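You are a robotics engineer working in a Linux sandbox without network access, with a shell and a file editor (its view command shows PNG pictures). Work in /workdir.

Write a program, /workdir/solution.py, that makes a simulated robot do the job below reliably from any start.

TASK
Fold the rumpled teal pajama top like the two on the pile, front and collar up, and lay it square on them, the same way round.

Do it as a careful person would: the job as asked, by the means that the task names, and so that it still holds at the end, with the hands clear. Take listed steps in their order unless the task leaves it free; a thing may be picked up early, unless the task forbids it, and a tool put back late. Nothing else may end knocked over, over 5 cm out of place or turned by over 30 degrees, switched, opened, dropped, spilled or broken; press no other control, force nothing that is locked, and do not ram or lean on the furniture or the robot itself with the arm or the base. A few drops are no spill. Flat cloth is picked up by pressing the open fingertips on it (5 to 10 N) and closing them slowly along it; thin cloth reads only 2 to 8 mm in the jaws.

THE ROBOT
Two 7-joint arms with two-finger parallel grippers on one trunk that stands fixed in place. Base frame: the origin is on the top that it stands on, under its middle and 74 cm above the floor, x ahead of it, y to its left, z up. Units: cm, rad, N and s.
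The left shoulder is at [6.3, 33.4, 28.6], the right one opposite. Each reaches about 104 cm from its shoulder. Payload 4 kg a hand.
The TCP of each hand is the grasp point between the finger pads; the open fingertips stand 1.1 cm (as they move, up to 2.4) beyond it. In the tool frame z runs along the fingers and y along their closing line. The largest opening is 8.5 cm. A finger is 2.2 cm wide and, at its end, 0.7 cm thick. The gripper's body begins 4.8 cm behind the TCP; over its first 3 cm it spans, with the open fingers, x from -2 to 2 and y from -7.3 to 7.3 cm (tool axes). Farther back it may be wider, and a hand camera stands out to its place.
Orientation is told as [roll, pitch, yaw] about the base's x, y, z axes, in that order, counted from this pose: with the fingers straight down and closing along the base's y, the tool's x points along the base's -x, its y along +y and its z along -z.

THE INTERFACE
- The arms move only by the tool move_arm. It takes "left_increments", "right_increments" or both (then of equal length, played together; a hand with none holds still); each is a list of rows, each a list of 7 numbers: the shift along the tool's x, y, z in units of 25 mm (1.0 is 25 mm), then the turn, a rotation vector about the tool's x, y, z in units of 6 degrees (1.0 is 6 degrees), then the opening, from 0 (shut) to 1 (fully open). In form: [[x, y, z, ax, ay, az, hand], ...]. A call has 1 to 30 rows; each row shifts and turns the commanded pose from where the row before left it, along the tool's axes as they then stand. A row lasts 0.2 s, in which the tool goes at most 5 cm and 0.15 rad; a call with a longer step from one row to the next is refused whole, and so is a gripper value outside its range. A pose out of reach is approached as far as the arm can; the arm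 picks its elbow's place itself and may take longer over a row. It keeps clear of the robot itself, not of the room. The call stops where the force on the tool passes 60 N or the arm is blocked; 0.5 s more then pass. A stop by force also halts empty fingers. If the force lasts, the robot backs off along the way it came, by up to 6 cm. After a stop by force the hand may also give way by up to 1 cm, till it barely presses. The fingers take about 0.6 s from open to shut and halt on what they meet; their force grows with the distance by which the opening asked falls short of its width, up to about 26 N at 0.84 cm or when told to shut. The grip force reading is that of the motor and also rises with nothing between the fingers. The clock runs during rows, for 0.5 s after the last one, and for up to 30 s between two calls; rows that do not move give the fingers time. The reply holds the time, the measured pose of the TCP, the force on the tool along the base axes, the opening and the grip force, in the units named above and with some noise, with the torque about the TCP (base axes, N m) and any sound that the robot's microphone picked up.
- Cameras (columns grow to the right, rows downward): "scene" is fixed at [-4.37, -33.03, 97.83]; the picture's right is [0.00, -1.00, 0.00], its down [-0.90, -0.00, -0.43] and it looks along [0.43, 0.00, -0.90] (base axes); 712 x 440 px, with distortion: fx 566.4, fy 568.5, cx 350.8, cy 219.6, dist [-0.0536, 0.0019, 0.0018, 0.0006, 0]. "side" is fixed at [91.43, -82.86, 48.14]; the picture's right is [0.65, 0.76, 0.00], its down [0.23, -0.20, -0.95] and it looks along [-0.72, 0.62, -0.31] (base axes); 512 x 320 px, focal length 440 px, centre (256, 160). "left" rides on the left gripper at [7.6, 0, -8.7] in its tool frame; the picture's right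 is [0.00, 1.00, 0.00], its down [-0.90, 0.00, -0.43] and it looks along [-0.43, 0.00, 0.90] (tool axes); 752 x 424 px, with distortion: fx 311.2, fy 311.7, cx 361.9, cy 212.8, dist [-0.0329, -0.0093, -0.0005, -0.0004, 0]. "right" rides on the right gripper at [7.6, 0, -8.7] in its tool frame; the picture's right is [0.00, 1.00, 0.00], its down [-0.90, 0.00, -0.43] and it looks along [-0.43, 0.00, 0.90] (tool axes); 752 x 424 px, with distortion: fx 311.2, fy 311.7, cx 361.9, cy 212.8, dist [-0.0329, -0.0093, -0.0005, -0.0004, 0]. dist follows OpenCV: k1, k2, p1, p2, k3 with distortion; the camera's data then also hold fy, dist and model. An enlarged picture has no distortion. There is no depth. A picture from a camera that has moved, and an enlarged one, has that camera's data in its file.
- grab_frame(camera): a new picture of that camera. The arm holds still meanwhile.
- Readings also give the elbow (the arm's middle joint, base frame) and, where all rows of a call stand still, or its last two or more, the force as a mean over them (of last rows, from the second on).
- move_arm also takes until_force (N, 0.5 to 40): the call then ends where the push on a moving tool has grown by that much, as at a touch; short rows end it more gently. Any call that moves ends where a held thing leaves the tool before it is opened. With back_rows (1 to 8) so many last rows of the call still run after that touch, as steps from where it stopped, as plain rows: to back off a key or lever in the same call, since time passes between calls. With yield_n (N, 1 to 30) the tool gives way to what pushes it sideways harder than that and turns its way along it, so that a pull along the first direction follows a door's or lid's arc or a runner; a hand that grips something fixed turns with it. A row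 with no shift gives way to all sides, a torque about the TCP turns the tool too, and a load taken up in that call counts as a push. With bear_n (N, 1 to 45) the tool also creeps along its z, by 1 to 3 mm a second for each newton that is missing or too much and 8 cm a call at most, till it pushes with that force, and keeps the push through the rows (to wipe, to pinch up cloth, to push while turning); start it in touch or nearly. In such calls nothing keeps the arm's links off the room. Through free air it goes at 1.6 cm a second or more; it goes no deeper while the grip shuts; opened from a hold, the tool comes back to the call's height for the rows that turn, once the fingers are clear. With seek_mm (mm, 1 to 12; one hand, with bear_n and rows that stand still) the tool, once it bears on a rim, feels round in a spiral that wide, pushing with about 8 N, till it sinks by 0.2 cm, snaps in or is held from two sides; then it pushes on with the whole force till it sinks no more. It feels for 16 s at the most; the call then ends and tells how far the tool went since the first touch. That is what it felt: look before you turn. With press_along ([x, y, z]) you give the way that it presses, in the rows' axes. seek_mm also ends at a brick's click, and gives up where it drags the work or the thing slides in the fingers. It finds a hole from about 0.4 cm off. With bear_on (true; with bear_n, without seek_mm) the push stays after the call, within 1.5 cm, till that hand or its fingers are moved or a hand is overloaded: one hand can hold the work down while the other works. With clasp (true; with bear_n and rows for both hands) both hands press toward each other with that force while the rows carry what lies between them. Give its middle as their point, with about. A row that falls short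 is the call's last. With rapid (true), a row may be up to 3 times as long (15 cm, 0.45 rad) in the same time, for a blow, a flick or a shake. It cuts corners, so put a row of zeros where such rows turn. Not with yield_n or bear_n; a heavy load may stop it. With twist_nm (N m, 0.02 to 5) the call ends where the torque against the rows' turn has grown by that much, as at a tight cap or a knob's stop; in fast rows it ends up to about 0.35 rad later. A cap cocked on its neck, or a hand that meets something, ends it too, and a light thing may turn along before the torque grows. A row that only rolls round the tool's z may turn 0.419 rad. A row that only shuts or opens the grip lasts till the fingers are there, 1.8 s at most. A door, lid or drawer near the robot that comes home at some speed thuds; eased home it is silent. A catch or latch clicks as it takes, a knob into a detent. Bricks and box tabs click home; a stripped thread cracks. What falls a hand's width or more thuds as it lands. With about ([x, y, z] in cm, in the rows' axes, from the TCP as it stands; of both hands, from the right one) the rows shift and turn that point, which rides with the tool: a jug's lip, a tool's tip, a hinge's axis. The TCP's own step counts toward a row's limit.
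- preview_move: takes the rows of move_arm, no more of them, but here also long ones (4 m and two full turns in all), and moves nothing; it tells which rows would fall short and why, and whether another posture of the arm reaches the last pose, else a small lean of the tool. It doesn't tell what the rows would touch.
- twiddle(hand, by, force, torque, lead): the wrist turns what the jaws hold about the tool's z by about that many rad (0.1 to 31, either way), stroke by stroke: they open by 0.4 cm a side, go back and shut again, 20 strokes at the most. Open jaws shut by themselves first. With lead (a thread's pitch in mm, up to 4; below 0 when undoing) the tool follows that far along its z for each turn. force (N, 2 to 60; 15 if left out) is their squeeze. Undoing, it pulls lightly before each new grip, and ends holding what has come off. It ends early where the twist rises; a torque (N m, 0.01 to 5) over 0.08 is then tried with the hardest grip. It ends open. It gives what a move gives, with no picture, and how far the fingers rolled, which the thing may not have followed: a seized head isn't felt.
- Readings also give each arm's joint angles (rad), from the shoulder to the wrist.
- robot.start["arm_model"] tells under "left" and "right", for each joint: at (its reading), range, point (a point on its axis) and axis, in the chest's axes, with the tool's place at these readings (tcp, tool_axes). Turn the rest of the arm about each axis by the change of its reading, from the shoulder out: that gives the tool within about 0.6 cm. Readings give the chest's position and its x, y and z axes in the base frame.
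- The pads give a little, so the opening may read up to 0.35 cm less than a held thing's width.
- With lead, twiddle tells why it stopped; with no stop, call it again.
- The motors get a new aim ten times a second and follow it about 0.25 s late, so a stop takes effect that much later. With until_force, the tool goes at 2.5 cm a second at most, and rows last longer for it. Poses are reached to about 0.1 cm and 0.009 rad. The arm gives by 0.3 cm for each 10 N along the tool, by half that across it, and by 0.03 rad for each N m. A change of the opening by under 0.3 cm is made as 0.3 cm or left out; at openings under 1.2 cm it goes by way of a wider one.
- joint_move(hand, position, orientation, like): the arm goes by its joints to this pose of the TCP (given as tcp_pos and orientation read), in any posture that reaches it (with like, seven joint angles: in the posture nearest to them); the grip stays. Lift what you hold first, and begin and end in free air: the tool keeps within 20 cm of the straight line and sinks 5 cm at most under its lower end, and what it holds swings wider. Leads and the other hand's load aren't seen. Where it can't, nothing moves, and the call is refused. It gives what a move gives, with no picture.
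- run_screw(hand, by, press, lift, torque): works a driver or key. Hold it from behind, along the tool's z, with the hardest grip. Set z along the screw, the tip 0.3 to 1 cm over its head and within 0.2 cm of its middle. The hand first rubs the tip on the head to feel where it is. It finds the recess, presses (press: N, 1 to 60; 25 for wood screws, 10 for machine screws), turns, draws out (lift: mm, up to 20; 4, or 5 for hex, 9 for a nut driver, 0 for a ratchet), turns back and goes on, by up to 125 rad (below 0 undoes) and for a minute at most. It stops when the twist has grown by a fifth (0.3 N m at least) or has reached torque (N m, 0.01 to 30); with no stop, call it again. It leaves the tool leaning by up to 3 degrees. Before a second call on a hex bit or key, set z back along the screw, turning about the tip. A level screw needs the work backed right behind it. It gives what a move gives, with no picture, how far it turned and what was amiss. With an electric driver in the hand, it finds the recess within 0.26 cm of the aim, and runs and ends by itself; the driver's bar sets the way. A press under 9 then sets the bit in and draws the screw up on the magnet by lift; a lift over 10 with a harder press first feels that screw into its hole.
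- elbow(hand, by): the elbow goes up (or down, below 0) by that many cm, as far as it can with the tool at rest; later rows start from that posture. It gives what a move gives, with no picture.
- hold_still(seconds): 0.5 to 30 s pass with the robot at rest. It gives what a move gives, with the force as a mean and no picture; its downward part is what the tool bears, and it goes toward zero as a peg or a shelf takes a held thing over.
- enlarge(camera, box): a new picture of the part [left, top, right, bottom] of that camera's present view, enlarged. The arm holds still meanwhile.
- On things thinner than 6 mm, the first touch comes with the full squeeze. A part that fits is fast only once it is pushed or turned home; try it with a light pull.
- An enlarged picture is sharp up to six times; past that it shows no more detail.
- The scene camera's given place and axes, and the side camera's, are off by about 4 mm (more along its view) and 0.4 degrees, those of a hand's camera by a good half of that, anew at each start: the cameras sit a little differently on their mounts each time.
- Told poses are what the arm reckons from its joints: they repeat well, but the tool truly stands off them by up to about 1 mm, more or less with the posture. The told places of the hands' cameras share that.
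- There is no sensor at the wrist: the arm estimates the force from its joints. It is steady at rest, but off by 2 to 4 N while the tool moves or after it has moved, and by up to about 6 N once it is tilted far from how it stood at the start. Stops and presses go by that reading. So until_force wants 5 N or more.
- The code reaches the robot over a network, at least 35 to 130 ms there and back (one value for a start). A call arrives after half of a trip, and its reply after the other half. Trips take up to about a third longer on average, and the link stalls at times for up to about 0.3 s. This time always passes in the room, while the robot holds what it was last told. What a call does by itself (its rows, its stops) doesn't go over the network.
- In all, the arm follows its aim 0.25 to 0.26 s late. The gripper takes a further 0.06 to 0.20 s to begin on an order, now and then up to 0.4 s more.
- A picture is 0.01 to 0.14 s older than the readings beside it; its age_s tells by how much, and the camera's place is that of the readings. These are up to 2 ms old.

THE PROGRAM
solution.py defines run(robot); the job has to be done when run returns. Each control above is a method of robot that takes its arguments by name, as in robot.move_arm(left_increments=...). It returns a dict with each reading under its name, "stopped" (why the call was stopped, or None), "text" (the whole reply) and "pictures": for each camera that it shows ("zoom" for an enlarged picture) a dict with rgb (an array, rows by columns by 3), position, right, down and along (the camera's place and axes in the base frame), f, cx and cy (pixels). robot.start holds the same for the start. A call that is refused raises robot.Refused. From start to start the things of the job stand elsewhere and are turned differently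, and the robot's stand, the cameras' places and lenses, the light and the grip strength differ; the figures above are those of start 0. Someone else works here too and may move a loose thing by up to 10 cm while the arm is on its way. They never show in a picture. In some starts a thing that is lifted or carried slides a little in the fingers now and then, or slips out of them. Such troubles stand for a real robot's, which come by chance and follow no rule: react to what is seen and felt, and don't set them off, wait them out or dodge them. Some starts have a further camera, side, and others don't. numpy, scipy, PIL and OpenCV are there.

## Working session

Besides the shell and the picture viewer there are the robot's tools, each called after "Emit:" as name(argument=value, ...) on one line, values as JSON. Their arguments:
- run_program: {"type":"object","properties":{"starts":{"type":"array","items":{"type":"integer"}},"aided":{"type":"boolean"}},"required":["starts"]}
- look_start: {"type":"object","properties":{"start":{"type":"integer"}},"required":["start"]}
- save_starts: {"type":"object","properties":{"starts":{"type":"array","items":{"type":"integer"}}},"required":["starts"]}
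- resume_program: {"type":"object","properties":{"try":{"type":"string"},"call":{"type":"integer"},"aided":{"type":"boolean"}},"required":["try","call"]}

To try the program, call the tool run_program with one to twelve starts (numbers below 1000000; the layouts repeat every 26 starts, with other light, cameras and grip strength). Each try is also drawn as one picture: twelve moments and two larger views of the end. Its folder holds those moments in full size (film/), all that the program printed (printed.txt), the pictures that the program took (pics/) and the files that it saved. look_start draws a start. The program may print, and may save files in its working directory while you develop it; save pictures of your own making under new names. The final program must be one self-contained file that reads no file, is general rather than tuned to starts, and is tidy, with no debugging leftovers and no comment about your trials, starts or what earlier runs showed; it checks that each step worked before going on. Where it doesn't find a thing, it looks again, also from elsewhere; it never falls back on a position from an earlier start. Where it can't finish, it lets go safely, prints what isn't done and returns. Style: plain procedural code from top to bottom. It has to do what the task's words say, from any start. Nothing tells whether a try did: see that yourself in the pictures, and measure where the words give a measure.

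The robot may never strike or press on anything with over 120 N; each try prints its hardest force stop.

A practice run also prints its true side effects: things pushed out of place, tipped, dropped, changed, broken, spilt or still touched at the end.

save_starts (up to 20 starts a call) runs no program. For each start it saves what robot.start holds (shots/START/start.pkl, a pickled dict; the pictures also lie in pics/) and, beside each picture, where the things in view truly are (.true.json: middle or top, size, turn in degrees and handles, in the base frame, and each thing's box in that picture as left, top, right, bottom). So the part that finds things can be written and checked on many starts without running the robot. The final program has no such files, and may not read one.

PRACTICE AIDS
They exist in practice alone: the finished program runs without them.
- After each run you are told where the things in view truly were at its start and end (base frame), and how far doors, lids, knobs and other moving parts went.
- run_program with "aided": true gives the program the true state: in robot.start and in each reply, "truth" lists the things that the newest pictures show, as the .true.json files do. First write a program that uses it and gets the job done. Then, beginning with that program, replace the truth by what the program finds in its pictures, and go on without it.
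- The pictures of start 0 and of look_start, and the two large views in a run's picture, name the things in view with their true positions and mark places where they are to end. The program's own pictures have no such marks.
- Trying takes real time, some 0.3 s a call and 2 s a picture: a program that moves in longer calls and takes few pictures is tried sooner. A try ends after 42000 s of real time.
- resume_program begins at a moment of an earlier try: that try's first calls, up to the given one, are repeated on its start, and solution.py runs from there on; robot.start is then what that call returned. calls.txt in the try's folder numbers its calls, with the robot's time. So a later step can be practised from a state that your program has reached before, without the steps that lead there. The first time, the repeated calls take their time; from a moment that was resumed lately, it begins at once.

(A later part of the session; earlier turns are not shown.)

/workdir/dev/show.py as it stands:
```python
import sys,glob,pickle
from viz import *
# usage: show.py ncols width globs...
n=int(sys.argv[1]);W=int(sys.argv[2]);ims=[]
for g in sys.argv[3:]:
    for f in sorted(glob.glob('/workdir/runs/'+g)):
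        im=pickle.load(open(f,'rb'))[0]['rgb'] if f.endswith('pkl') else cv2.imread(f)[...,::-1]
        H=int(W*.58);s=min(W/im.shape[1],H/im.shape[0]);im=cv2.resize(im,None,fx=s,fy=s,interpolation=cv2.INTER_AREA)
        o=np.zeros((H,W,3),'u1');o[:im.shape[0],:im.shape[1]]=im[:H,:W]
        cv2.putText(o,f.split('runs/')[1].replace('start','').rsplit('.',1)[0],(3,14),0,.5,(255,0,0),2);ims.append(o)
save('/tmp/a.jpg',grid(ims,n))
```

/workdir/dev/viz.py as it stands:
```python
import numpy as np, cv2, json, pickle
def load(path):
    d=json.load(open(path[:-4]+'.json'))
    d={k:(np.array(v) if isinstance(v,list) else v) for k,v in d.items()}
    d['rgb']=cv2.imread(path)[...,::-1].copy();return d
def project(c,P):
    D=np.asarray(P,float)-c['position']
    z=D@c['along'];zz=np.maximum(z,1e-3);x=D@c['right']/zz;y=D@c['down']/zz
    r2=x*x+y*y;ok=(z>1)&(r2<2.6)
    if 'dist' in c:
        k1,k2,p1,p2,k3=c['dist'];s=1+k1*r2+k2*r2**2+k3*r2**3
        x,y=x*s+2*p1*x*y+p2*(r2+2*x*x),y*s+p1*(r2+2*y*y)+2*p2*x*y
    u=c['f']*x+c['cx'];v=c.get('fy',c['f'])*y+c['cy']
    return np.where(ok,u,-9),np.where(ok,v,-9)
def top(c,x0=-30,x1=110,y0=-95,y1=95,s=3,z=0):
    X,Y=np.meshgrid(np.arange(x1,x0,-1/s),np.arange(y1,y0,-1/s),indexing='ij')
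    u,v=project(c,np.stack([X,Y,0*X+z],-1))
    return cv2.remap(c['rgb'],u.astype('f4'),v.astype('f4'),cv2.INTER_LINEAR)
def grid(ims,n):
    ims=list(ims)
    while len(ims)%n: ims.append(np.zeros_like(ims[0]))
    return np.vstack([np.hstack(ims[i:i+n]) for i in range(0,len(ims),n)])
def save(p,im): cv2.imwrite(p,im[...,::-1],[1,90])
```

View /tmp/a.jpg

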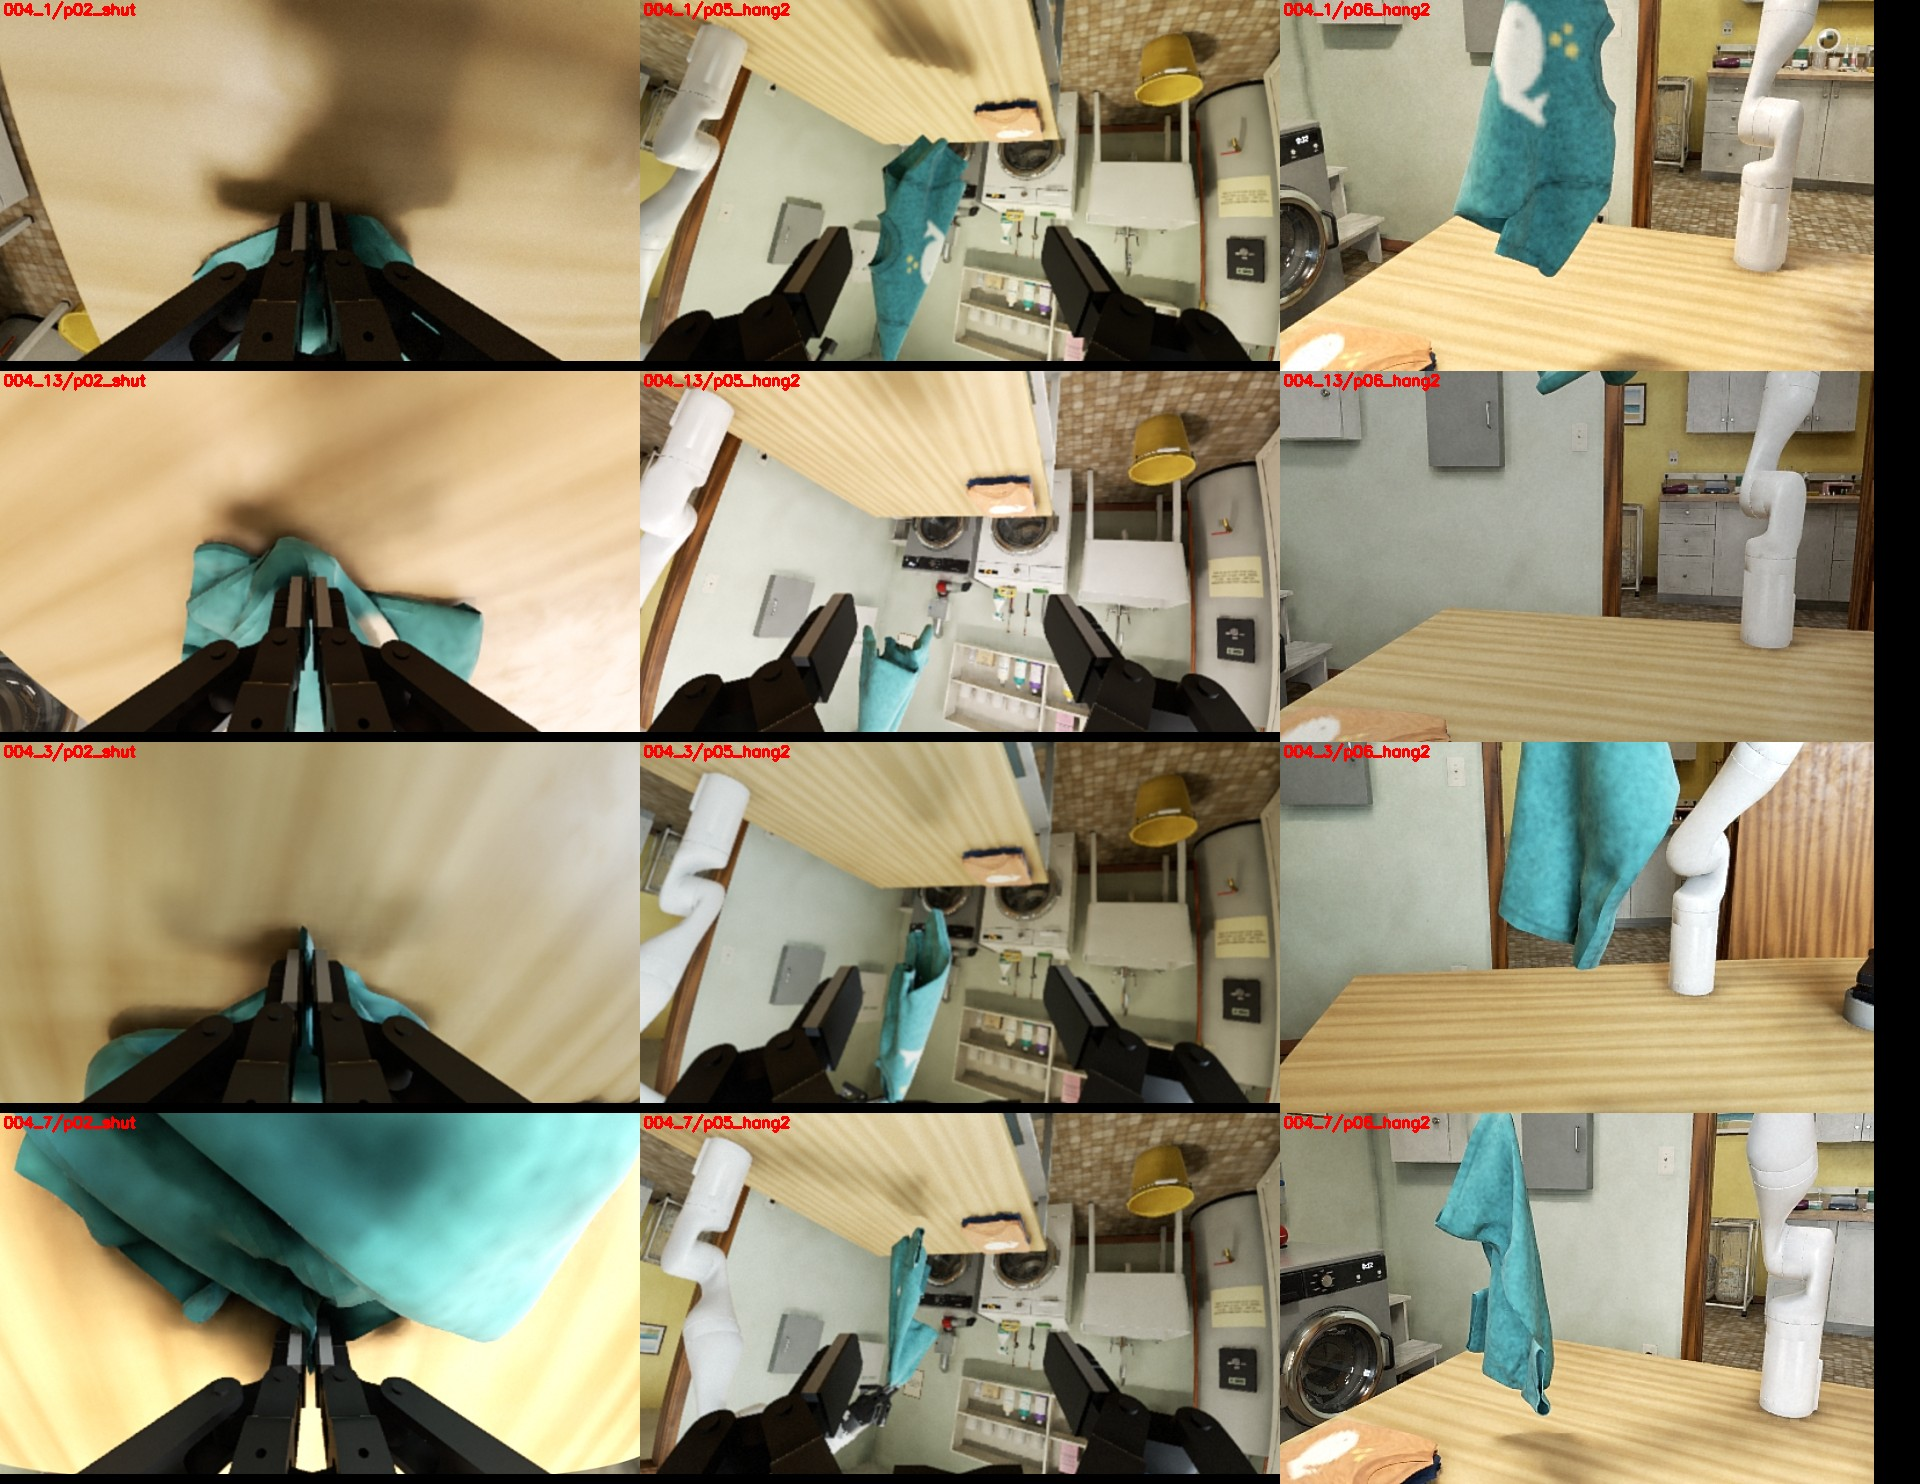

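```bash
cd /workdir/dev; cat > lib.py <<'EOF'
import time, json, os, pickle
import numpy as np, cv2
from scipy.spatial.transform import Rotation as Rot
from viz import *
R0=np.diag([-1.,1,-1])
A=lambda *a: np.array(a[0] if len(a)==1 else a,float)
SH={'left':A(6,33),'right':A(6,-33)}
def unit(v): v=A(v);return v/np.linalg.norm(v)
def dirn(deg): return A(np.cos(np.radians(deg)),np.sin(np.radians(deg)))
def ang(v): return np.degrees(np.arctan2(v[1],v[0]))
def near(a,ref,per=180): return (a-ref+per/2)%per-per/2+ref
def perp(v): return A(-v[1],v[0])
# pose = x y z yaw leanx leany gap(cm)
def rot(s): return (Rot.from_rotvec([s[5],-s[4],0],degrees=True)*Rot.from_euler('z',s[3],degrees=True)).as_matrix()@R0
def az(h,p): return ang(A(p[:2])-SH[h])
def meas(r,h,ref=None):
    p=A(r[h+'_tcp_pos']);R=Rot.from_euler('xyz',r[h+'_orientation']).as_matrix()@R0
    z=R[:,2];lean=z[:2]/max(np.linalg.norm(z[:2]),1e-9)*np.degrees(np.arccos(np.clip(-z[2],-1,1)))
    M=Rot.from_rotvec([lean[1],-lean[0],0],degrees=True).as_matrix().T@R@R0
    if ref is None: ref=az(h,p)+180+np.degrees(r[h+'_joint angles'][6])*(1 if h=='right' else -1)
    return A(*p,near(ang(M[:,0]),ref,360),*lean,min(8.5,r[h+'_finger_gap']) if r[h+'_grasp_force']<6 else 0)
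def tipz(gap): return 1.1+np.sqrt(5.7**2-(gap/2-.5)**2)-4.3
def viewpose(h,target,height=55,gap=8.5):
    d=unit(A(target[:2])-SH[h]);s=A(0,0,0,ang(d)+180,*(d*25.5),gap);R=rot(s)
    cam=A(*(A(target[:2])-d*.26*height),height)
    s[:3]=cam-R@A(7.6,0,-8.7);return s
class Bot:
    def __init__(s,robot):
        s.robot=robot;s.r=robot.start;s.t0=time.time();s.n=0
        s.truth=s.r.get('truth')
        if 'left_tcp_pos' not in s.r: s.r=robot.hold_still(seconds=.5)
        s.cmd={h:meas(s.r,h) for h in SH};s.verbose=True;s.log=open('log.txt','a')
    def say(s,*a): print(*a,file=s.log,flush=True)
    def plan(s,h,way,step,turn):
        c=s.cmd[h].copy();out=[]
        for w in way:
            e=c.copy()
            if 's' in w: e[:len(w['s'])]=w['s']
            if 'p' in w: e[:len(w['p'])]=w['p']
            if 'z' in w: e[2]=w['z']
            if 'd' in w: e[:3]+=w['d']
            if 'yaw' in w: e[3]=w['yaw']
            if 'lean' in w: e[4:6]=w['lean']
            if 'g' in w: e[6]=w['g']
            a=np.radians(abs(e[3]-c[3])+np.linalg.norm(e[4:6]-c[4:6]))
            n=max(w.get('n',1),int(np.ceil(np.linalg.norm(e[:3]-c[:3])/w.get('step',step))),int(np.ceil(a/turn)))
            out.append((c,e,n,w.get('ramp',False)));c=e
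        return out
    def move(s,left=None,right=None,step=4.5,turn=.145,tag='',**kw):
        ways={h:(w if isinstance(w,list) else [w]) for h,w in (('left',left),('right',right)) if w is not None}
        pl={h:s.plan(h,w,step,turn) for h,w in ways.items()}
        K=max(len(v) for v in pl.values())
        ns=[max(v[k][2] for v in pl.values() if k<len(v)) for k in range(K)]
        poses={}
        for h,v in pl.items():
            L=[]
            for k,n in enumerate(ns):
                if k>=len(v): L+=[L[-1]]*n;continue
                c,e,_,ramp=v[k]
                for i in range(1,n+1):
                    x=c+(e-c)*i/n
                    if not ramp: x[6]=e[6]
                    L.append(x)
            poses[h]=L
        for a in range(0,sum(ns),30):
            args={}
            for h,L in poses.items():
                c=s.cmd[h];rows=[]
                for e in L[a:a+30]:
                    R=rot(c)
                    rows.append([float(x) for x in (*(R.T@(e[:3]-c[:3])/2.5),*(Rot.from_matrix(R.T@rot(e)).as_rotvec()/np.radians(6)),np.clip(e[6]/8.5,0,1))]);c=e
                args[h+'_increments']=rows;s.cmd[h]=c.copy()
            t=time.time();t0=s.r['time']
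            s.r=s.robot.move_arm(**args,**kw);s.report(tag,t,t0,poses,len(rows),'bear_n' in kw)
            if s.r['stopped']: break
        return s.r
    def jmove(s,h,e,like=None,tag='jm'):
        t=time.time();t0=s.r['time']
        if like is None:
            sg=1 if h=='right' else -1;a=az(h,e)
            like=[sg*np.radians(a),.3,0,1.5,0,1.,sg*np.radians(e[3]-a-180)]
        s.r=s.robot.joint_move(hand=h,position=[float(x) for x in e[:3]],orientation=[float(x) for x in Rot.from_matrix(rot(e)@R0).as_euler('xyz')],like=[float(x) for x in like])
        s.cmd[h][:6]=e[:6];s.report(tag,t,t0,[h])
    def report(s,tag,t,t0,hands,n=0,sync=False):
        r=s.r;s.truth=r.get('truth') or s.truth
        s.say(f"[{tag}] t={r['time']:.1f} (+{r['time']-t0:.1f}, {n} rows) real {time.time()-t:.0f}s",r['stopped'] or '')
        for h in hands:
            m=meas(r,h,s.cmd[h][3]);e=m-s.cmd[h]
            s.say('   ',h[0],m[:6].round(1),'err',e[:3].round(2),round(np.abs(e[3:6]).max(),1),'F',r[h+'_force'],'gap',r[h+'_finger_gap'],r[h+'_grasp_force'],'q',np.round(r[h+'_joint angles'],1))
            if sync or r['stopped'] or (h+' hand out of reach') in r['text']: s.cmd[h][:6]=m[:6]
        for l in r['text'].split('\n'):
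            if not l.startswith(('left_','right_','time','chest')) and 'joints allow' not in l: s.say('    !',l[:250])
    def pic(s,cam,name=None):
        x=s.robot.grab_frame(camera=cam);c=x['pictures'][cam];s.truth=x.get('truth') or s.truth
        T=s.shirt()
        if T and name: s.say('    pic',name,'own',T['own_corners'],'neck',T['neck'],'open',T['lies_open'],'top',T['top_z'])
        if name:
            s.n+=1;pickle.dump((c,T),open(f'p{s.n:02d}_{name}.pkl','wb'))
        return c
    def shirt(s):
        for t in s.truth or []:
            if t['name'].startswith('teal'): return t
def heap_frame(T):
    a=A([[31.8,-31.1],[29.9,-25.2],[37.1,-23.6],[18.3,-28.0],[27.8,-20.6]]);b=A(T['own_corners']+[T['neck']])[:,:2]
    za=(a-a.mean(0))@[1,1j];zb=(b-b.mean(0))@[1,1j];th=np.angle(np.sum(zb*za.conj()))
    def f(p): z=((A(p[:2])-a.mean(0))@[1,1j])*np.exp(1j*th);return A(z.real+b.mean(0)[0],z.imag+b.mean(0)[1])
    return f,np.degrees(th)
def startno(): return int(os.getcwd().split('start')[-1].split('_')[0])
np.set_printoptions(suppress=True,linewidth=200)
EOF
cd ..; cat > solution.py <<'EOF'
import sys; sys.path.insert(0,'/workdir/dev')
from lib import *
def run(robot):
    b=Bot(robot);b.say(b.cmd)
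    b.jmove('right',viewpose('right',SH['right']+dirn(-20)*55))
    b.jmove('left',viewpose('left',SH['left']+dirn(20)*55))
    for a in (20,-30,70):
        b.move(right=[dict(s=viewpose('right',SH['right']+dirn(-a)*55)),dict(n=2)],left=[dict(s=viewpose('left',SH['left']+dirn(a)*55)),dict(n=2)],tag='view')
        b.pic('left','L');b.pic('right','R')
    if startno()!=1: return
    for step,turn,kw in ((4.5,.145,{}),(9,.3,dict(rapid=True)),(3,.1,{})):
        b.move(right=dict(s=[45,-20,10,200,0,0,3]),left=dict(s=[45,20,10,160,0,0,3]),step=step,turn=turn,tag=f'down{step}',**kw)
        b.move(right=dict(n=1),left=dict(n=1),tag='wait')
        b.move(right=dict(s=[40,-20,50,200,40,0,3]),left=dict(s=[40,20,50,160,40,0,3]),step=step,turn=turn,tag=f'up{step}',**kw)
        b.move(right=dict(n=1),left=dict(n=1),tag='wait')
    b.move(right=[dict(s=[45,-20,6,200,0,0,3]),dict(n=3)],tag='low')
    b.move(right=dict(g=0),tag='shut1')
    b.move(right=dict(g=3),tag='open1')
    b.move(right=dict(g=0,n=4,ramp=True,d=[0,0,.04]),tag='shut4shift')
    b.move(right=dict(g=3,n=2,ramp=True,d=[0,0,.4]),tag='open')
    b.move(right=dict(g=0,n=4,ramp=True,d=[0,0,-.44]),tag='shut4shift')
    for g in (8.5,5,3,0):
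        b.move(right=[dict(g=g,z=4),dict(n=2)],tag='gap')
        for z in (tipz(g)+.2,tipz(g),tipz(g)-.2,tipz(g)-.4):
            b.move(right=[dict(z=z),dict(n=2)],tag=f'touch g{g} z{z:.2f}')
    b.move(right=dict(z=10),tag='up')
    t=time.time();x=robot.preview_move(right_increments=[[0,0,-10,0,0,0,1],[30,0,0,0,0,0,1]]);b.say(time.time()-t,x)
EOF
```

```text
(no output)
```

Emit:
run_program(starts=[1,2,6,24,15,0], aided=true)

```text
start 1: the program ran to its end; ended at 84 s after 51 calls; force stops 0; side effects: none; picture: runs/005_start1/film.png
truly, at the start (base frame, cm): teal pajama top middle [66.9, -50.0, 2.2], its own corners (two of the hem, then the upper outer ends) [[71.4, -53.3, 0.3], [66.2, -50.0, 0.2], [70.7, -44.1, 0.1], [59.1, -59.6, 0.2]], the middle of its top edge [61.6, -47.8, 0.2], 22% lying open
truly, at the end (base frame, cm): teal pajama top middle [66.9, -50.0, 2.2], its own corners (two of the hem, then the upper outer ends) [[71.4, -53.3, 0.3], [66.2, -50.0, 0.2], [70.7, -44.1, 0.1], [59.1, -59.6, 0.2]], the middle of its top edge [61.6, -47.8, 0.2], 22% lying open; bath boat board middle [45.3, -2.8, -19.6], turned -45.0 degrees; folded pajama top middle [84.2, -30.9, 3.1], turned 46.0 degrees; folded pajama top middle [83.6, -30.4, 1.0], turned 44.0 degrees

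start 2: the program ran to its end; ended at 24 s after 11 calls; force stops 0; side effects: none; picture: runs/005_start2/film.png
truly, at the start (base frame, cm): teal pajama top middle [29.5, -18.0, 2.2], its own corners (two of the hem, then the upper outer ends) [[34.8, -19.8, 0.3], [28.8, -18.2, 0.2], [31.4, -11.3, 0.1], [24.8, -29.4, 0.2]], the middle of its top edge [23.8, -17.4, 0.2], 22% lying open; folded pajama top middle [45.3, 1.0, 3.1], turned 46.0 degrees; folded pajama top middle [44.7, 1.4, 1.0], turned 44.0 degrees
truly, at the end (base frame, cm): teal pajama top middle [29.5, -18.0, 2.2], its own corners (two of the hem, then the upper outer ends) [[34.8, -19.8, 0.3], [28.8, -18.2, 0.2], [31.4, -11.3, 0.1], [24.8, -29.4, 0.2]], the middle of its top edge [23.8, -17.4, 0.2], 22% lying open

start 6: the program ran to its end; ended at 24 s after 11 calls; force stops 0; side effects: none; picture: runs/005_start6/film.png
truly, at the start (base frame, cm): teal pajama top middle [20.0, 16.0, 2.2], its own corners (two of the hem, then the upper outer ends) [[16.4, 20.2, 0.3], [20.6, 15.7, 0.2], [14.8, 11.2, 0.1], [29.9, 23.2, 0.2]], the middle of its top edge [24.5, 12.5, 0.2], 22% lying open
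truly, at the end (base frame, cm): teal pajama top middle [20.0, 16.0, 2.2], its own corners (two of the hem, then the upper outer ends) [[16.4, 20.2, 0.3], [20.6, 15.7, 0.2], [14.8, 11.2, 0.1], [29.9, 23.2, 0.2]], the middle of its top edge [24.5, 12.5, 0.2], 22% lying open

start 24: the program ran to its end; ended at 24 s after 11 calls; force stops 0; side effects: none; picture: runs/005_start24/film.png
truly, at the start (base frame, cm): teal pajama top middle [23.6, -2.2, 2.2], its own corners (two of the hem, then the upper outer ends) [[28.6, 0.3, 0.3], [23.2, -2.8, 0.2], [20.1, 3.9, 0.1], [28.4, -13.5, 0.2]], the middle of its top edge [19.1, -5.9, 0.2], 22% lying open; folded pajama top middle [26.4, 27.7, 3.1], turned 91.0 degrees; folded pajama top middle [25.6, 27.6, 1.0], turned 89.0 degrees
truly, at the end (base frame, cm): teal pajama top middle [23.6, -2.2, 2.2], its own corners (two of the hem, then the upper outer ends) [[28.6, 0.3, 0.3], [23.2, -2.8, 0.2], [20.1, 3.9, 0.1], [28.4, -13.5, 0.2]], the middle of its top edge [19.1, -5.9, 0.2], 22% lying open

start 15: the program ran to its end; ended at 24 s after 11 calls; force stops 0; side effects: none; picture: runs/005_start15/film.png
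truly, at the start (base frame, cm): teal pajama top middle [60.5, 52.9, 2.2], its own corners (two of the hem, then the upper outer ends) [[61.6, 58.3, 0.3], [60.7, 52.2, 0.2], [53.6, 53.9, 0.1], [72.4, 49.6, 0.2]], the middle of its top edge [60.6, 47.1, 0.2], 22% lying open; folded pajama top middle [37.9, 70.1, 3.1], turned 136.0 degrees; folded pajama top middle [37.5, 69.4, 1.0], turned 134.0 degrees
truly, at the end (base frame, cm): teal pajama top middle [60.5, 52.9, 2.2], its own corners (two of the hem, then the upper outer ends) [[61.6, 58.3, 0.3], [60.7, 52.2, 0.2], [53.6, 53.9, 0.1], [72.4, 49.6, 0.2]], the middle of its top edge [60.6, 47.1, 0.2], 22% lying open

start 0: the program ran to its end; ended at 24 s after 11 calls; force stops 0; side effects: none; picture: runs/005_start0/film.png
truly, at the start (base frame, cm): teal pajama top middle [30.4, -25.7, 2.2], its own corners (two of the hem, then the upper outer ends) [[31.8, -31.1, 0.3], [29.9, -25.2, 0.2], [37.1, -23.6, 0.1], [18.3, -28.0, 0.2]], the middle of its top edge [27.8, -20.6, 0.2], 22% lying open; folded pajama top middle [57.7, -26.4, 3.1], turned 1.0 degrees; folded pajama top middle [57.6, -25.6, 1.0], turned -1.0 degrees
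truly, at the end (base frame, cm): teal pajama top middle [30.4, -25.7, 2.2], its own corners (two of the hem, then the upper outer ends) [[31.8, -31.1, 0.3], [29.9, -25.2, 0.2], [37.1, -23.6, 0.1], [18.3, -28.0, 0.2]], the middle of its top edge [27.8, -20.6, 0.2], 22% lying open
```

```bash
cd /workdir/dev; grep -v 'pic ' ../runs/005_start1/log.txt | cut -c1-170 | sed -n '1,62p'; grep -A1 -E 'shut|open|touch' ../runs/005_start1/log.txt | grep -v -- '^--' | paste - - | sed -E 's/ +/ /g; s/q \[.*//' | cut -c1-170; tail -1 ../runs/005_start1/log.txt | cut -c1-900; python3 show.py 3 600 '005_start2/p*pkl' '005_start6/p0[156]*pkl'
```

```text
{'left': array([45.78, -4.64, 36.17,  0.  ,  0.  ,  0.  ,  8.5 ]), 'right': array([ 43.61      , -45.06      ,  32.72      ,  -0.11459156,  -0.00022918,  -0.11459133,   8
[jm] t=8.1 (+8.1, 0 rows) real 7s 
    r [ 41.3 -45.8  43.9 159.9  24.1  -8.7] err [-0.02  0.02  0.05] 0.1 F [-0.4, -3.0, -0.7] gap 8.51 0.1 q [-0.5 -0.2 -0.1  1.7 -0.   1.2  0. ]
[jm] t=15.3 (+7.2, 0 rows) real 7s 
    l [ 41.3  45.8  43.9 199.8  23.8   8.7] err [-0.03 -0.02  0.  ] 0.2 F [3.0, -1.1, -1.3] gap 8.51 0.2 q [-0.5 -0.2 -0.1  1.7 -0.   1.2  0. ]
[view] t=16.5 (+1.2, 3 rows) real 2s 
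    l [ 41.3  45.8  43.9 199.8  23.8   8.7] err [-0.01 -0.02 -0.01] 0.2 F [3.2, -1.2, -1.3] gap 8.51 0.1 q [-0.5 -0.2 -0.1  1.7 -0.   1.2  0. ]
    r [ 41.3 -45.8  43.9 159.9  24.   -8.6] err [-0.02  0.01  0.02] 0.1 F [-0.4, -3.0, -0.7] gap 8.51 0.1 q [-0.5 -0.2 -0.1  1.7 -0.   1.2  0. ]
[view] t=19.4 (+2.9, 11 rows) real 3s 
    l [ 38.5  14.2  43.9 150.3  22.2 -12.8] err [-0.01  0.    0.02] 0.3 F [0.6, -1.0, -2.5] gap 8.51 0.0 q [-0.2 -0.2 -0.5  1.7 -0.2  1.2  0.2]
    r [ 38.5 -14.2  43.8 209.9  22.   12.8] err [-0.01  0.04 -0.03] 0.1 F [1.1, -2.2, -0.8] gap 8.51 0.1 q [-0.2 -0.2 -0.5  1.7 -0.2  1.2  0.2]
[view] t=24.0 (+4.6, 19 rows) real 4s 
    l [ 18.8  68.3  43.9 250.    9.   24.1] err [-0.04 -0.02  0.01] 0.2 F [0.6, -1.4, 1.2] gap 8.51 0.1 q [-0.8 -0.2  0.3  1.7  0.1  1.2 -0.1]
    r [ 18.8 -68.3  43.9 110.    8.6 -23.9] err [-0.05  0.01 -0.02] 0.1 F [0.5, 0.1, 0.1] gap 8.51 0.1 q [-0.8 -0.2  0.3  1.7  0.1  1.2 -0.1]
[down4.5] t=28.7 (+4.7, 15 rows) real 4s 
    l [ 45.   20.   10.  160.2  -0.    0.3] err [0.01 0.01 0.04] 0.3 F [-0.3, -0.4, -0.6] gap 2.99 0.0 q [-0.   0.6 -0.5  1.9  0.4  0.8 -0.4]
    r [ 45.  -20.   10.1 199.9   0.1   0.1] err [ 0.   -0.05  0.09] 0.1 F [-0.3, -1.1, -1.1] gap 2.99 0.1 q [-0.   0.6 -0.5  1.9  0.4  0.7 -0.4]
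[wait] t=30.2 (+1.5, 1 rows) real 1s 
    l [ 45.   20.   10.  160.2  -0.1   0.3] err [0.01 0.02 0.04] 0.3 F [-0.4, -0.5, -0.6] gap 2.99 0.0 q [-0.   0.6 -0.5  1.9  0.4  0.8 -0.4]
    r [ 45.  -20.   10.  199.9   0.1   0.1] err [-0.02 -0.    0.04] 0.1 F [0.0, -2.1, -0.8] gap 2.99 0.1 q [-0.   0.6 -0.5  1.9  0.4  0.7 -0.4]
[up4.5] t=33.4 (+3.2, 9 rows) real 3s 
    l [ 40.   20.   50.  159.9  39.9   0.1] err [ 0.02  0.03 -0.04] 0.1 F [0.9, -0.1, -3.7] gap 2.99 0.1 q [-0.2 -0.4 -0.5  1.7  0.1  1.1 -0. ]
    r [ 40.1 -20.   49.9 200.1  39.9  -0.1] err [ 0.08  0.   -0.09] 0.1 F [0.4, -2.5, -2.0] gap 2.99 0.2 q [-0.2 -0.4 -0.5  1.7  0.1  1.1 -0. ]
[wait] t=34.9 (+1.5, 1 rows) real 1s 
    l [ 40.   20.   50.  159.9  39.9   0.1] err [ 0.02  0.03 -0.04] 0.1 F [0.9, -0.1, -3.6] gap 2.99 0.1 q [-0.2 -0.4 -0.5  1.7  0.1  1.1 -0. ]
    r [ 40.  -20.   50.  200.2  39.9  -0. ] err [-0.03 -0.01  0.04] 0.2 F [1.1, -2.6, -2.7] gap 2.99 0.0 q [-0.2 -0.4 -0.5  1.7  0.1  1.1 -0. ]
[down9] t=36.9 (+2.0, 5 rows) real 2s 
    l [ 45.   20.   10.  160.2  -0.1   0. ] err [-0.03 -0.02 -0.01] 0.2 F [1.9, -0.4, -1.9] gap 2.99 0.0 q [-0.1  0.6 -0.5  1.9  0.4  0.8 -0.4]
    r [ 45.  -20.   10.  199.9   0.1   0.1] err [ 0.01  0.05 -0.04] 0.1 F [-0.5, -1.2, 1.0] gap 2.99 0.1 q [-0.   0.6 -0.5  1.9  0.4  0.7 -0.4]
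[wait] t=37.7 (+0.8, 1 rows) real 1s 
    l [ 45.   20.   10.  160.2   0.    0. ] err [ 0.   -0.04 -0.01] 0.2 F [2.1, -0.8, -2.1] gap 2.99 0.0 q [-0.1  0.6 -0.5  1.9  0.4  0.8 -0.4]
    r [ 45.  -20.   10.  199.9   0.2   0.2] err [ 0.    0.03 -0.01] 0.2 F [-0.4, -1.3, 1.0] gap 2.99 0.0 q [-0.   0.6 -0.5  1.9  0.4  0.7 -0.4]
[up9] t=40.0 (+2.3, 5 rows) real 2s 
    l [ 40.   20.   50.  160.1  39.7   0.1] err [0.05 0.01 0.  ] 0.3 F [2.6, 1.0, -1.7] gap 2.99 0.0 q [-0.2 -0.4 -0.5  1.7  0.1  1.1 -0. ]
    r [ 40.  -20.   50.  199.9  40.1  -0. ] err [-0.01 -0.01  0.02] 0.1 F [0.8, -1.6, -1.7] gap 2.99 0.0 q [-0.2 -0.4 -0.5  1.7  0.1  1.1 -0. ]
[wait] t=41.6 (+1.6, 1 rows) real 1s 
    l [ 40.   20.   50.  160.1  39.7   0.1] err [0.05 0.01 0.01] 0.3 F [2.6, 0.9, -1.7] gap 2.99 0.2 q [-0.2 -0.4 -0.5  1.7  0.1  1.1 -0. ]
    r [ 40.  -20.   50.  199.9  40.1   0.1] err [ 0.   -0.01  0.01] 0.1 F [0.7, -1.7, -1.6] gap 2.99 0.1 q [-0.2 -0.4 -0.5  1.7  0.1  1.1 -0. ]
[down3] t=45.1 (+3.5, 14 rows) real 3s 
    l [ 45.   20.    9.9 160.    0.2   0.2] err [ 0.   -0.04 -0.09] 0.2 F [1.1, -0.6, -0.3] gap 2.99 0.1 q [-0.1  0.6 -0.5  1.9  0.4  0.8 -0.4]
    r [ 45.1 -20.   10.  200.1   0.1   0.2] err [ 0.1   0.01 -0.05] 0.2 F [-1.6, -0.8, 1.5] gap 2.99 0.0 q [-0.1  0.6 -0.6  1.9  0.4  0.8 -0.4]
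[wait] t=45.9 (+0.8, 1 rows) real 1s 
    l [ 45.   20.   10.  160.    0.2   0.2] err [ 0.01 -0.01 -0.03] 0.2 F [1.0, -0.7, 0.1] gap 2.99 0.0 q [-0.1  0.6 -0.5  1.9  0.4  0.8 -0.4]
    r [ 45.1 -20.    9.9 200.1   0.1   0.2] err [ 0.06  0.01 -0.06] 0.2 F [-1.9, -0.8, 1.5] gap 2.99 0.1 q [-0.1  0.6 -0.6  1.9  0.4  0.8 -0.4]
[up3] t=49.5 (+3.6, 14 rows) real 3s 
    l [ 40.   20.   50.  160.3  40.1   0. ] err [-0.03  0.    0.  ] 0.3 F [1.5, 0.9, -1.4] gap 2.99 0.2 q [-0.2 -0.4 -0.5  1.7  0.   1.1 -0. ]
    r [ 40.  -20.   50.  199.9  39.8  -0. ] err [ 0.01 -0.02  0.02] 0.2 F [-0.5, -1.6, -4.2] gap 2.99 0.1 q [-0.2 -0.4 -0.5  1.7  0.   1.1 -0. ]
[wait] t=50.2 (+0.7, 1 rows) real 1s 
    l [ 40.   20.   50.  160.3  40.    0.1] err [-0.02  0.   -0.01] 0.3 F [1.4, 1.1, -1.5] gap 2.99 0.1 q [-0.2 -0.4 -0.5  1.7  0.   1.1 -0. ]
    r [ 40.  -20.   50.  199.9  39.8  -0. ] err [ 0.04 -0.02 -0.02] 0.2 F [-0.5, -1.5, -4.2] gap 2.99 0.0 q [-0.2 -0.4 -0.5  1.7  0.   1.1 -0. ]
[low] t=53.4 (+3.2, 13 rows) real 3s 
    r [ 45.  -20.    6.  199.8   0.    0.2] err [ 0.01  0.04 -0.02] 0.2 F [-1.7, -2.3, 0.8] gap 2.99 0.0 q [-0.1  0.7 -0.5  1.9  0.5  0.7 -0.5]
[shut1] t=54.6 (+1.2, 1 rows) real 1s 
    r [ 45.  -20.    6.  199.8   0.    0.2] err [ 0.    0.03 -0.02] 0.2 F [-1.8, -2.3, 0.8] gap 0.0 32.8 q [-0.1  0.7 -0.5  1.9  0.5  0.7 -0.5]
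[open1] t=55.6 (+1.0, 1 rows) real 1s 
    r [ 45.  -20.    6.  199.8   0.    0.2] err [ 0.    0.03 -0.02] 0.2 F [-1.7, -2.3, 0.8] gap 2.99 0.1 q [-0.1  0.7 -0.5  1.9  0.5  0.7 -0.5]
[shut4shift] t=57.2 (+1.6, 4 rows) real 2s 
    r [ 45.  -20.    6.1 199.8   0.    0.2] err [-0.01  0.03  0.03] 0.2 F [-1.1, -2.5, 0.2] gap 0.0 33.0 q [-0.1  0.7 -0.5  1.9  0.5  0.7 -0.5]
[open] t=58.2 (+1.0, 2 rows) real 1s 
    r [ 45.  -20.    6.4 199.8   0.    0.2] err [-0.05  0.04 -0.02] 0.2 F [-1.4, -2.5, -0.6] gap 2.99 0.1 q [-0.1  0.7 -0.5  1.9  0.5  0.7 -0.5]
[shut4shift] t=59.6 (+1.4, 4 rows) real 1s 
    r [ 45.  -20.    6.  199.8   0.2   0.2] err [ 0.01  0.02 -0.01] 0.2 F [-0.9, -2.5, -0.2] gap 0.0 31.8 q [-0.1  0.7 -0.5  1.9  0.5  0.7 -0.5]
 pic L own [[71.4, -53.3, 0.3], [66.2, -50.0, 0.2], [70.7, -44.1, 0.1], [59.1, -59.6, 0.2]] neck [61.6, -47.8, 0.2] open 0.22 top 6.5	 pic R own [[71.4, -53.3, 0.3], [66.
[view] t=19.4 (+2.9, 11 rows) real 3s 	 pic L own [[71.4, -53.3, 0.3], [66.2, -50.0, 0.2], [70.7, -44.1, 0.1], [59.1, -59.6, 0.2]] neck [61.6, -47.8, 0.2] open 0.22 top 6
 pic R own [[71.4, -53.3, 0.3], [66.2, -50.0, 0.2], [70.7, -44.1, 0.1], [59.1, -59.6, 0.2]] neck [61.6, -47.8, 0.2] open 0.22 top 6.5	[view] t=24.0 (+4.6, 19 rows) real 4
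 pic L own [[71.4, -53.3, 0.3], [66.2, -50.0, 0.2], [70.7, -44.1, 0.1], [59.1, -59.6, 0.2]] neck [61.6, -47.8, 0.2] open 0.22 top 6.5	 pic R own [[71.4, -53.3, 0.3], [66.
[down4.5] t=28.7 (+4.7, 15 rows) real 4s 	[shut1] t=54.6 (+1.2, 1 rows) real 1s 
 r [ 45. -20. 6. 199.8 0. 0.2] err [ 0. 0.03 -0.02] 0.2 F [-1.8, -2.3, 0.8] gap 0.0 32.8 
 r [ 45. -20. 6. 199.8 0. 0.2] err [ 0. 0.03 -0.02] 0.2 F [-1.7, -2.3, 0.8] gap 2.99 0.1 
 r [ 45. -20. 6.1 199.8 0. 0.2] err [-0.01 0.03 0.03] 0.2 F [-1.1, -2.5, 0.2] gap 0.0 33.0 
 r [ 45. -20. 6.4 199.8 0. 0.2] err [-0.05 0.04 -0.02] 0.2 F [-1.4, -2.5, -0.6] gap 2.99 0.1 
 r [ 45. -20. 6. 199.8 0.2 0.2] err [ 0.01 0.02 -0.01] 0.2 F [-0.9, -2.5, -0.2] gap 0.0 31.8 
 r [ 45. -20. 1.2 199.9 -0.1 0.2] err [ 0.05 -0.01 -0.05] 0.2 F [-2.1, -2.7, 0.9] gap 8.51 0.0 
 r [ 45. -20. 1.1 199.9 -0.1 0.2] err [0.03 0.01 0.04] 0.2 F [-1.1, -2.4, 0.5] gap 8.51 0.1 
 r [ 45. -20. 1. 199.8 -0. 0.1] err [0.03 0.02 0.13] 0.2 F [-2.0, -2.5, 2.9] gap 8.51 0.3 
 r [ 45. -20. 1. 199.8 -0. 0.1] err [0.03 0.02 0.33] 0.2 F [-3.2, -3.1, 7.8] gap 8.56 0.1 
 r [ 45. -20. 2.3 199.9 0.1 -0.1] err [-0.03 0.01 -0.04] 0.1 F [-0.7, -1.5, 0.6] gap 5.04 0.1 
 r [ 45. -20. 2.1 199.9 0.1 -0.1] err [-0.02 0.02 -0.04] 0.1 F [-1.7, -1.7, 0.4] gap 5.04 0.1 
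 r [ 45. -20. 2. 199.9 0.1 0. ] err [-0.01 0.01 0.1 ] 0.1 F [-1.7, -2.5, 3.3] gap 5.04 0.3 
 r [ 45. -20. 2. 199.9 -0. 0.1] err [0. 0.01 0.29] 0.1 F [-3.0, -2.7, 8.3] gap 5.08 1.0 
 r [ 45. -20.1 2.6 200. -0.1 0.1] err [-0.01 -0.06 -0.01] 0.1 F [-0.6, -1.6, 1.0] gap 3.04 0.1 
 r [ 45. -20. 2.4 200. -0.1 0.1] err [ 0.01 0.02 -0.05] 0.1 F [-1.0, -1.8, 1.3] gap 3.04 0.1 
 r [ 45.1 -20. 2.3 200. -0. 0.1] err [0.06 0.03 0.08] 0.1 F [-1.5, -1.6, 4.3] gap 3.04 0.0 
 r [ 45.1 -20. 2.3 200. -0.1 0.1] err [0.06 0.02 0.28] 0.1 F [-2.9, -2.0, 8.7] gap 3.04 0.2 
 r [ 45. -20. 2.7 200. -0.1 0.1] err [-0.04 0.02 0.03] 0.1 F [-0.2, -0.2, 1.4] gap 0.0 29.7 
 r [ 45. -20. 2.5 200. -0.1 0.1] err [0.01 0.01 0. ] 0.1 F [-0.3, -1.6, 1.8] gap 0.0 29.0 
 r [ 45. -20. 2.3 200. -0.1 0.1] err [0.03 0.03 0.04] 0.1 F [-0.3, -2.9, 2.8] gap 0.0 29.3 
 r [ 45. -20. 2.3 200. -0.1 0.1] err [0.03 0.04 0.24] 0.1 F [-1.4, -3.1, 6.6] gap 0.0 29.5 
0.8058841228485107 {'stopped': None, 'text': 'right hand would fall short: row 2 (row 2: joint 6 at its end (1 is at the shoulder); short by 52.9 cm and 0.0 rad; no clear posture reaches the last pose from here)', 'right hand would fall short': 'row 2 (row 2: joint 6 at its end (1 is at the shoulder); short by 52.9 cm and 0.0 rad; no clear posture reaches the last pose from here)', 'truth': [{'name': 'teal pajama top', 'centre': [66.9, -50.0, 2.2], 'corners': [[73.9, -58.8, 1.5], [75.0, -45.0, 1.6], [58.9, -42.4, 1.1], [59.6, -60.6, 0.5]], 'top_z': 6.5, 'own_corners': [[71.4, -53.3, 0.3], [66.2, -50.0, 0.2], [70.7, -44.1, 0.1], [59.1, -59.6, 0.2]], 'lies_open': 0.22, 'neck': [61.6, -47.8, 0.2]}, {'name': 'bath boat board', 'centre': [45.3, -2.8, -19.6], 'size': [70.0, 34.0, 0.7], 'yaw': -45.0, 'tilt': 0, 'foot_top_z': [-20.0, -19.3]}, {'name': 'folded pajama top',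 'centre': [84.2, -30.9,
```

View /tmp/a.jpg

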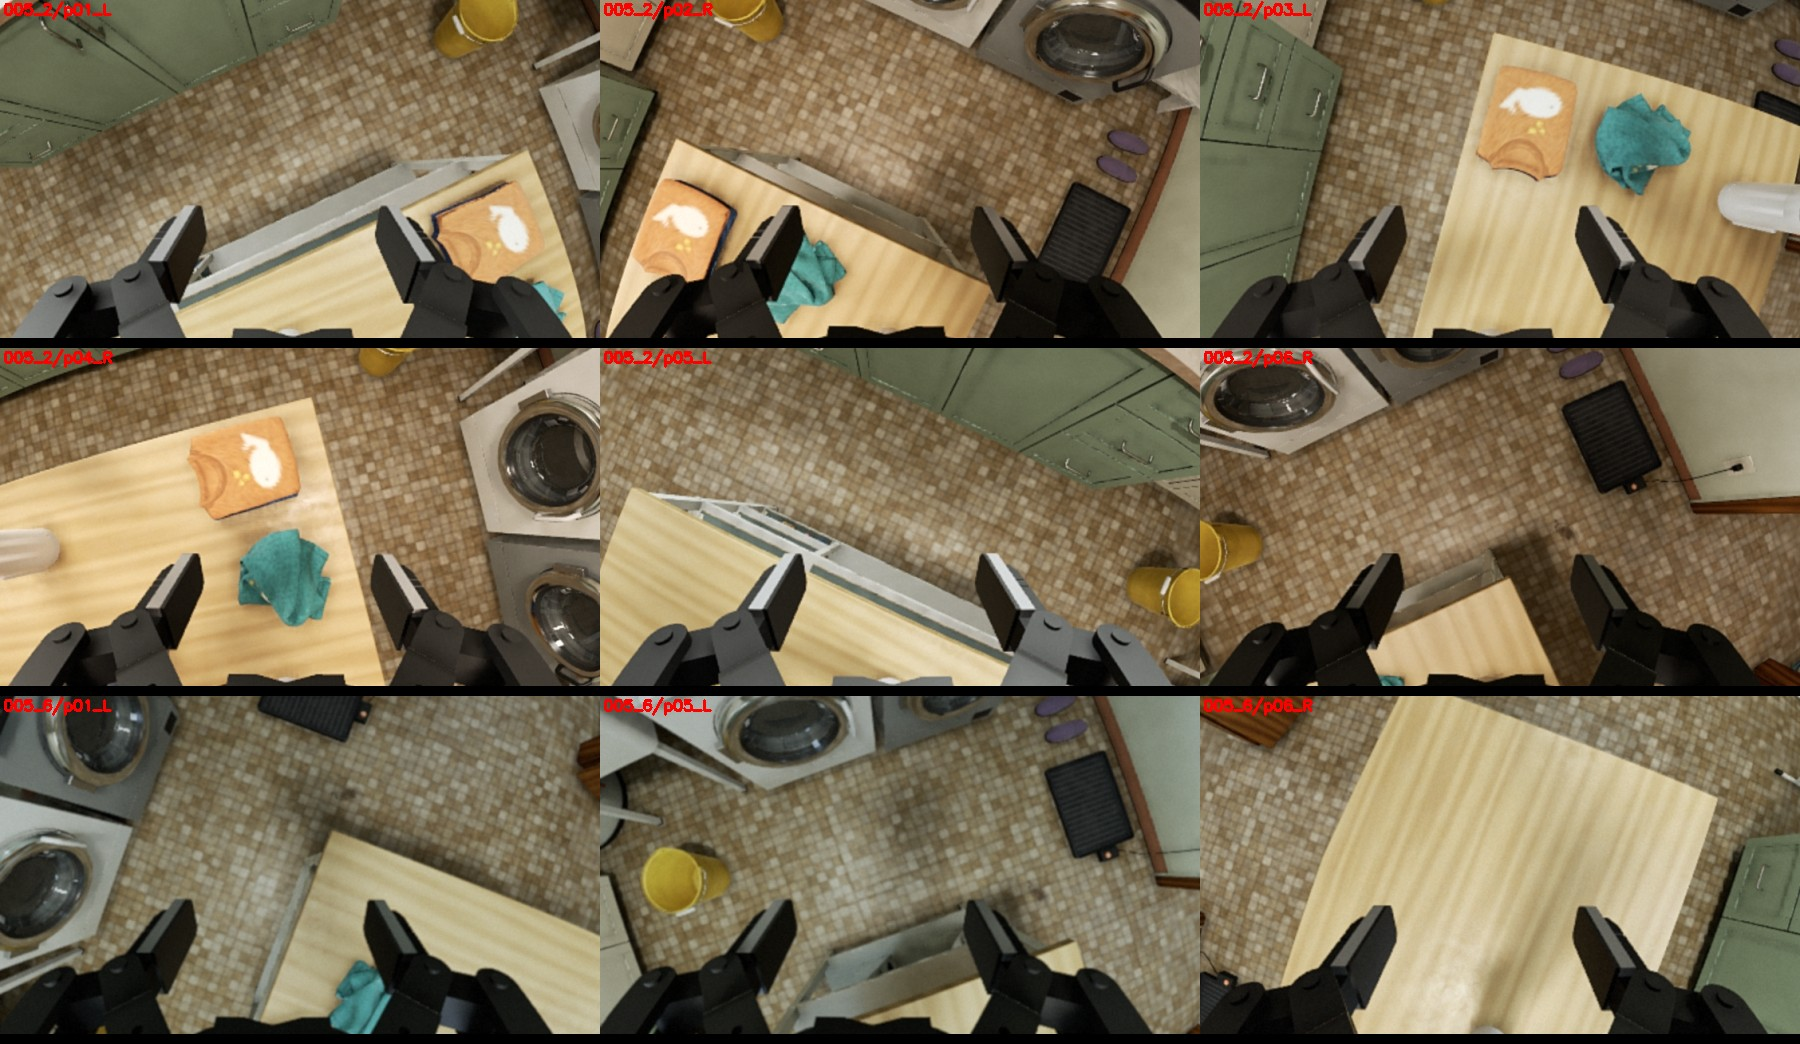

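```bash
cd /workdir; cat >> dev/lib.py <<'EOF'
def tipz(gap): return 1.03+np.sqrt(5.7**2-(gap/2-.5)**2)-4.3
def yawfor(h,p,ridge,then=None):
    return near(ridge,az(h,p)+180 if then is None else then)
def pinch(b,G,gap=4,z0=0,press=.0,above=7,tag='pinch'):
    """G: hand -> (xy, yaw)"""
    b.move(**{h:[dict(s=[*p,z0+above,y,0,0,gap]),dict(z=z0+3.6,n=2),dict(z=z0+tipz(gap)-press,n=2),dict(g=0,n=4,ramp=True,d=[0,0,.04]),dict(d=[0,0,.02],n=2)] for h,(p,y) in G.items()},tag=tag)
def home(b):
    for h,a in (('right',-10),('left',10)): b.jmove(h,viewpose(h,SH[h]+dirn(a)*55))
EOF
cat > solution.py <<'EOF'
import sys; sys.path.insert(0,'/workdir/dev')
from lib import *
def run(robot):
    b=Bot(robot);T=b.shirt();f,th=heap_frame(T);s=startno()
    v=[1,3,7,8,11,13,18,21,22,27,29,33].index(s)
    home(b)
    p=f((20.2,-28.6));yaw=yawfor('right',p,225+th)
    pinch(b,{'right':(p,yaw)})
    # the cuff points along heading 225+th now; turn it to point along the drag (-90) plus a twist
    twist=[0,40,-40][v%3];y2=near(yaw+(-90+twist-(225+th)),215,360)
    if not 70<y2<320: y2=near(y2,200)
    b.say('yaw',yaw,y2)
    X=38;zend=[4,4,4,20,20,20][v%6]
    b.move(right=[dict(z=22),dict(s=[X,16,52,y2,20,30]),dict(n=2,d=[0,0,.1])],left=dict(s=viewpose('left',(45,60))),tag='lift')
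    b.pic('side','hang')
    b.move(right=[dict(s=[X,2,40,y2,10,15]),dict(s=[X,-34+(zend-4)*.5,zend,y2,0,0])],left=[dict(n=1),dict(s=viewpose('left',(X+2,5)))],tag='lay',step=3.5)
    b.pic('left','trail');T=b.shirt()
    c=A(T['own_corners'][2][:2]);d=unit(A(T['neck'][:2])-c)
    p=c+d*1.5;yl=yawfor('left',p,ang(d),150);b.say('left',p,yl,ang(d))
    pinch(b,{'left':(p,yl)},above=9)
    yl2=near(yl-90-ang(d),yl,360);yr2=y2-twist
    if not 20<yl2<300: yl2=near(yl2,150)
    W=[22,22.5,21.5,22][v//3]
    b.move(left=[dict(z=14),dict(s=[X+5,W,43,yl2,0,0]),dict(n=2,d=[0,0,.1])],right=[dict(z=max(14,zend)),dict(s=[X+5,-W,43,yr2,0,0]),dict(n=2,d=[0,0,.1])],tag='spread')
    b.pic('side','spread');b.pic('scene','spread')
    sg=1 if v%2 else -1
    x0=42-sg*22
    way=lambda y:[dict(p=[x0,y,40]),dict(p=[x0+sg*12,y,32]),dict(p=[x0+sg*42,y,3.2],step=3.5),dict(g=4,n=2,d=[0,0,.1]),dict(d=[0,0,6])]
    b.move(left=way(W),right=way(-W),tag='layflat')
    b.move(left=[dict(s=viewpose('left',(42,0),60)),dict(n=1)],right=[dict(s=viewpose('right',(42,-50))),dict(n=1)],tag='look')
    b.pic('left','flat');b.pic('scene','flat')
EOF
cat > dev/tops.py <<'EOF'
import sys,glob,pickle
from viz import *
# usage: tops.py ncols size_px half_cm globs... ; top-down view centred on the teal top
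n=int(sys.argv[1]);W=int(sys.argv[2]);H=float(sys.argv[3]);ims=[]
for g in sys.argv[4:]:
    for f in sorted(glob.glob('/workdir/runs/'+g)):
        c,T=pickle.load(open(f,'rb'));m=np.round(T['centre'][:2]) if T else (40,0);s=W/(2*H)
        t=top(c,m[0]-H,m[0]+H,m[1]-H,m[1]+H,s,z=.5 if not T else min(T['centre'][2],6))[:W,:W].copy()
        for k in range(-100,120,10):
            cv2.line(t,(0,int((m[0]+H-k)*s)),(8,int((m[0]+H-k)*s)),(0,0,255),2);cv2.line(t,(int((m[1]+H-k)*s),W),(int((m[1]+H-k)*s),W-8),(0,0,255),2)
        if T:
            for i,p in enumerate(T['own_corners']+[T['neck']]): cv2.circle(t,(int((m[1]+H-p[1])*s),int((m[0]+H-p[0])*s)),3,[(255,0,0),(255,0,0),(255,255,0),(255,255,0),(255,0,255)][i],-1)
        cv2.putText(t,f.split('runs/')[1].replace('start','').rsplit('.',1)[0]+(' %.2f'%T['lies_open'] if T else ''),(3,14),0,.5,(255,0,0),2);ims.append(t)
save('/tmp/a.jpg',grid(ims,n))
EOF
```

```text
(no output)
```

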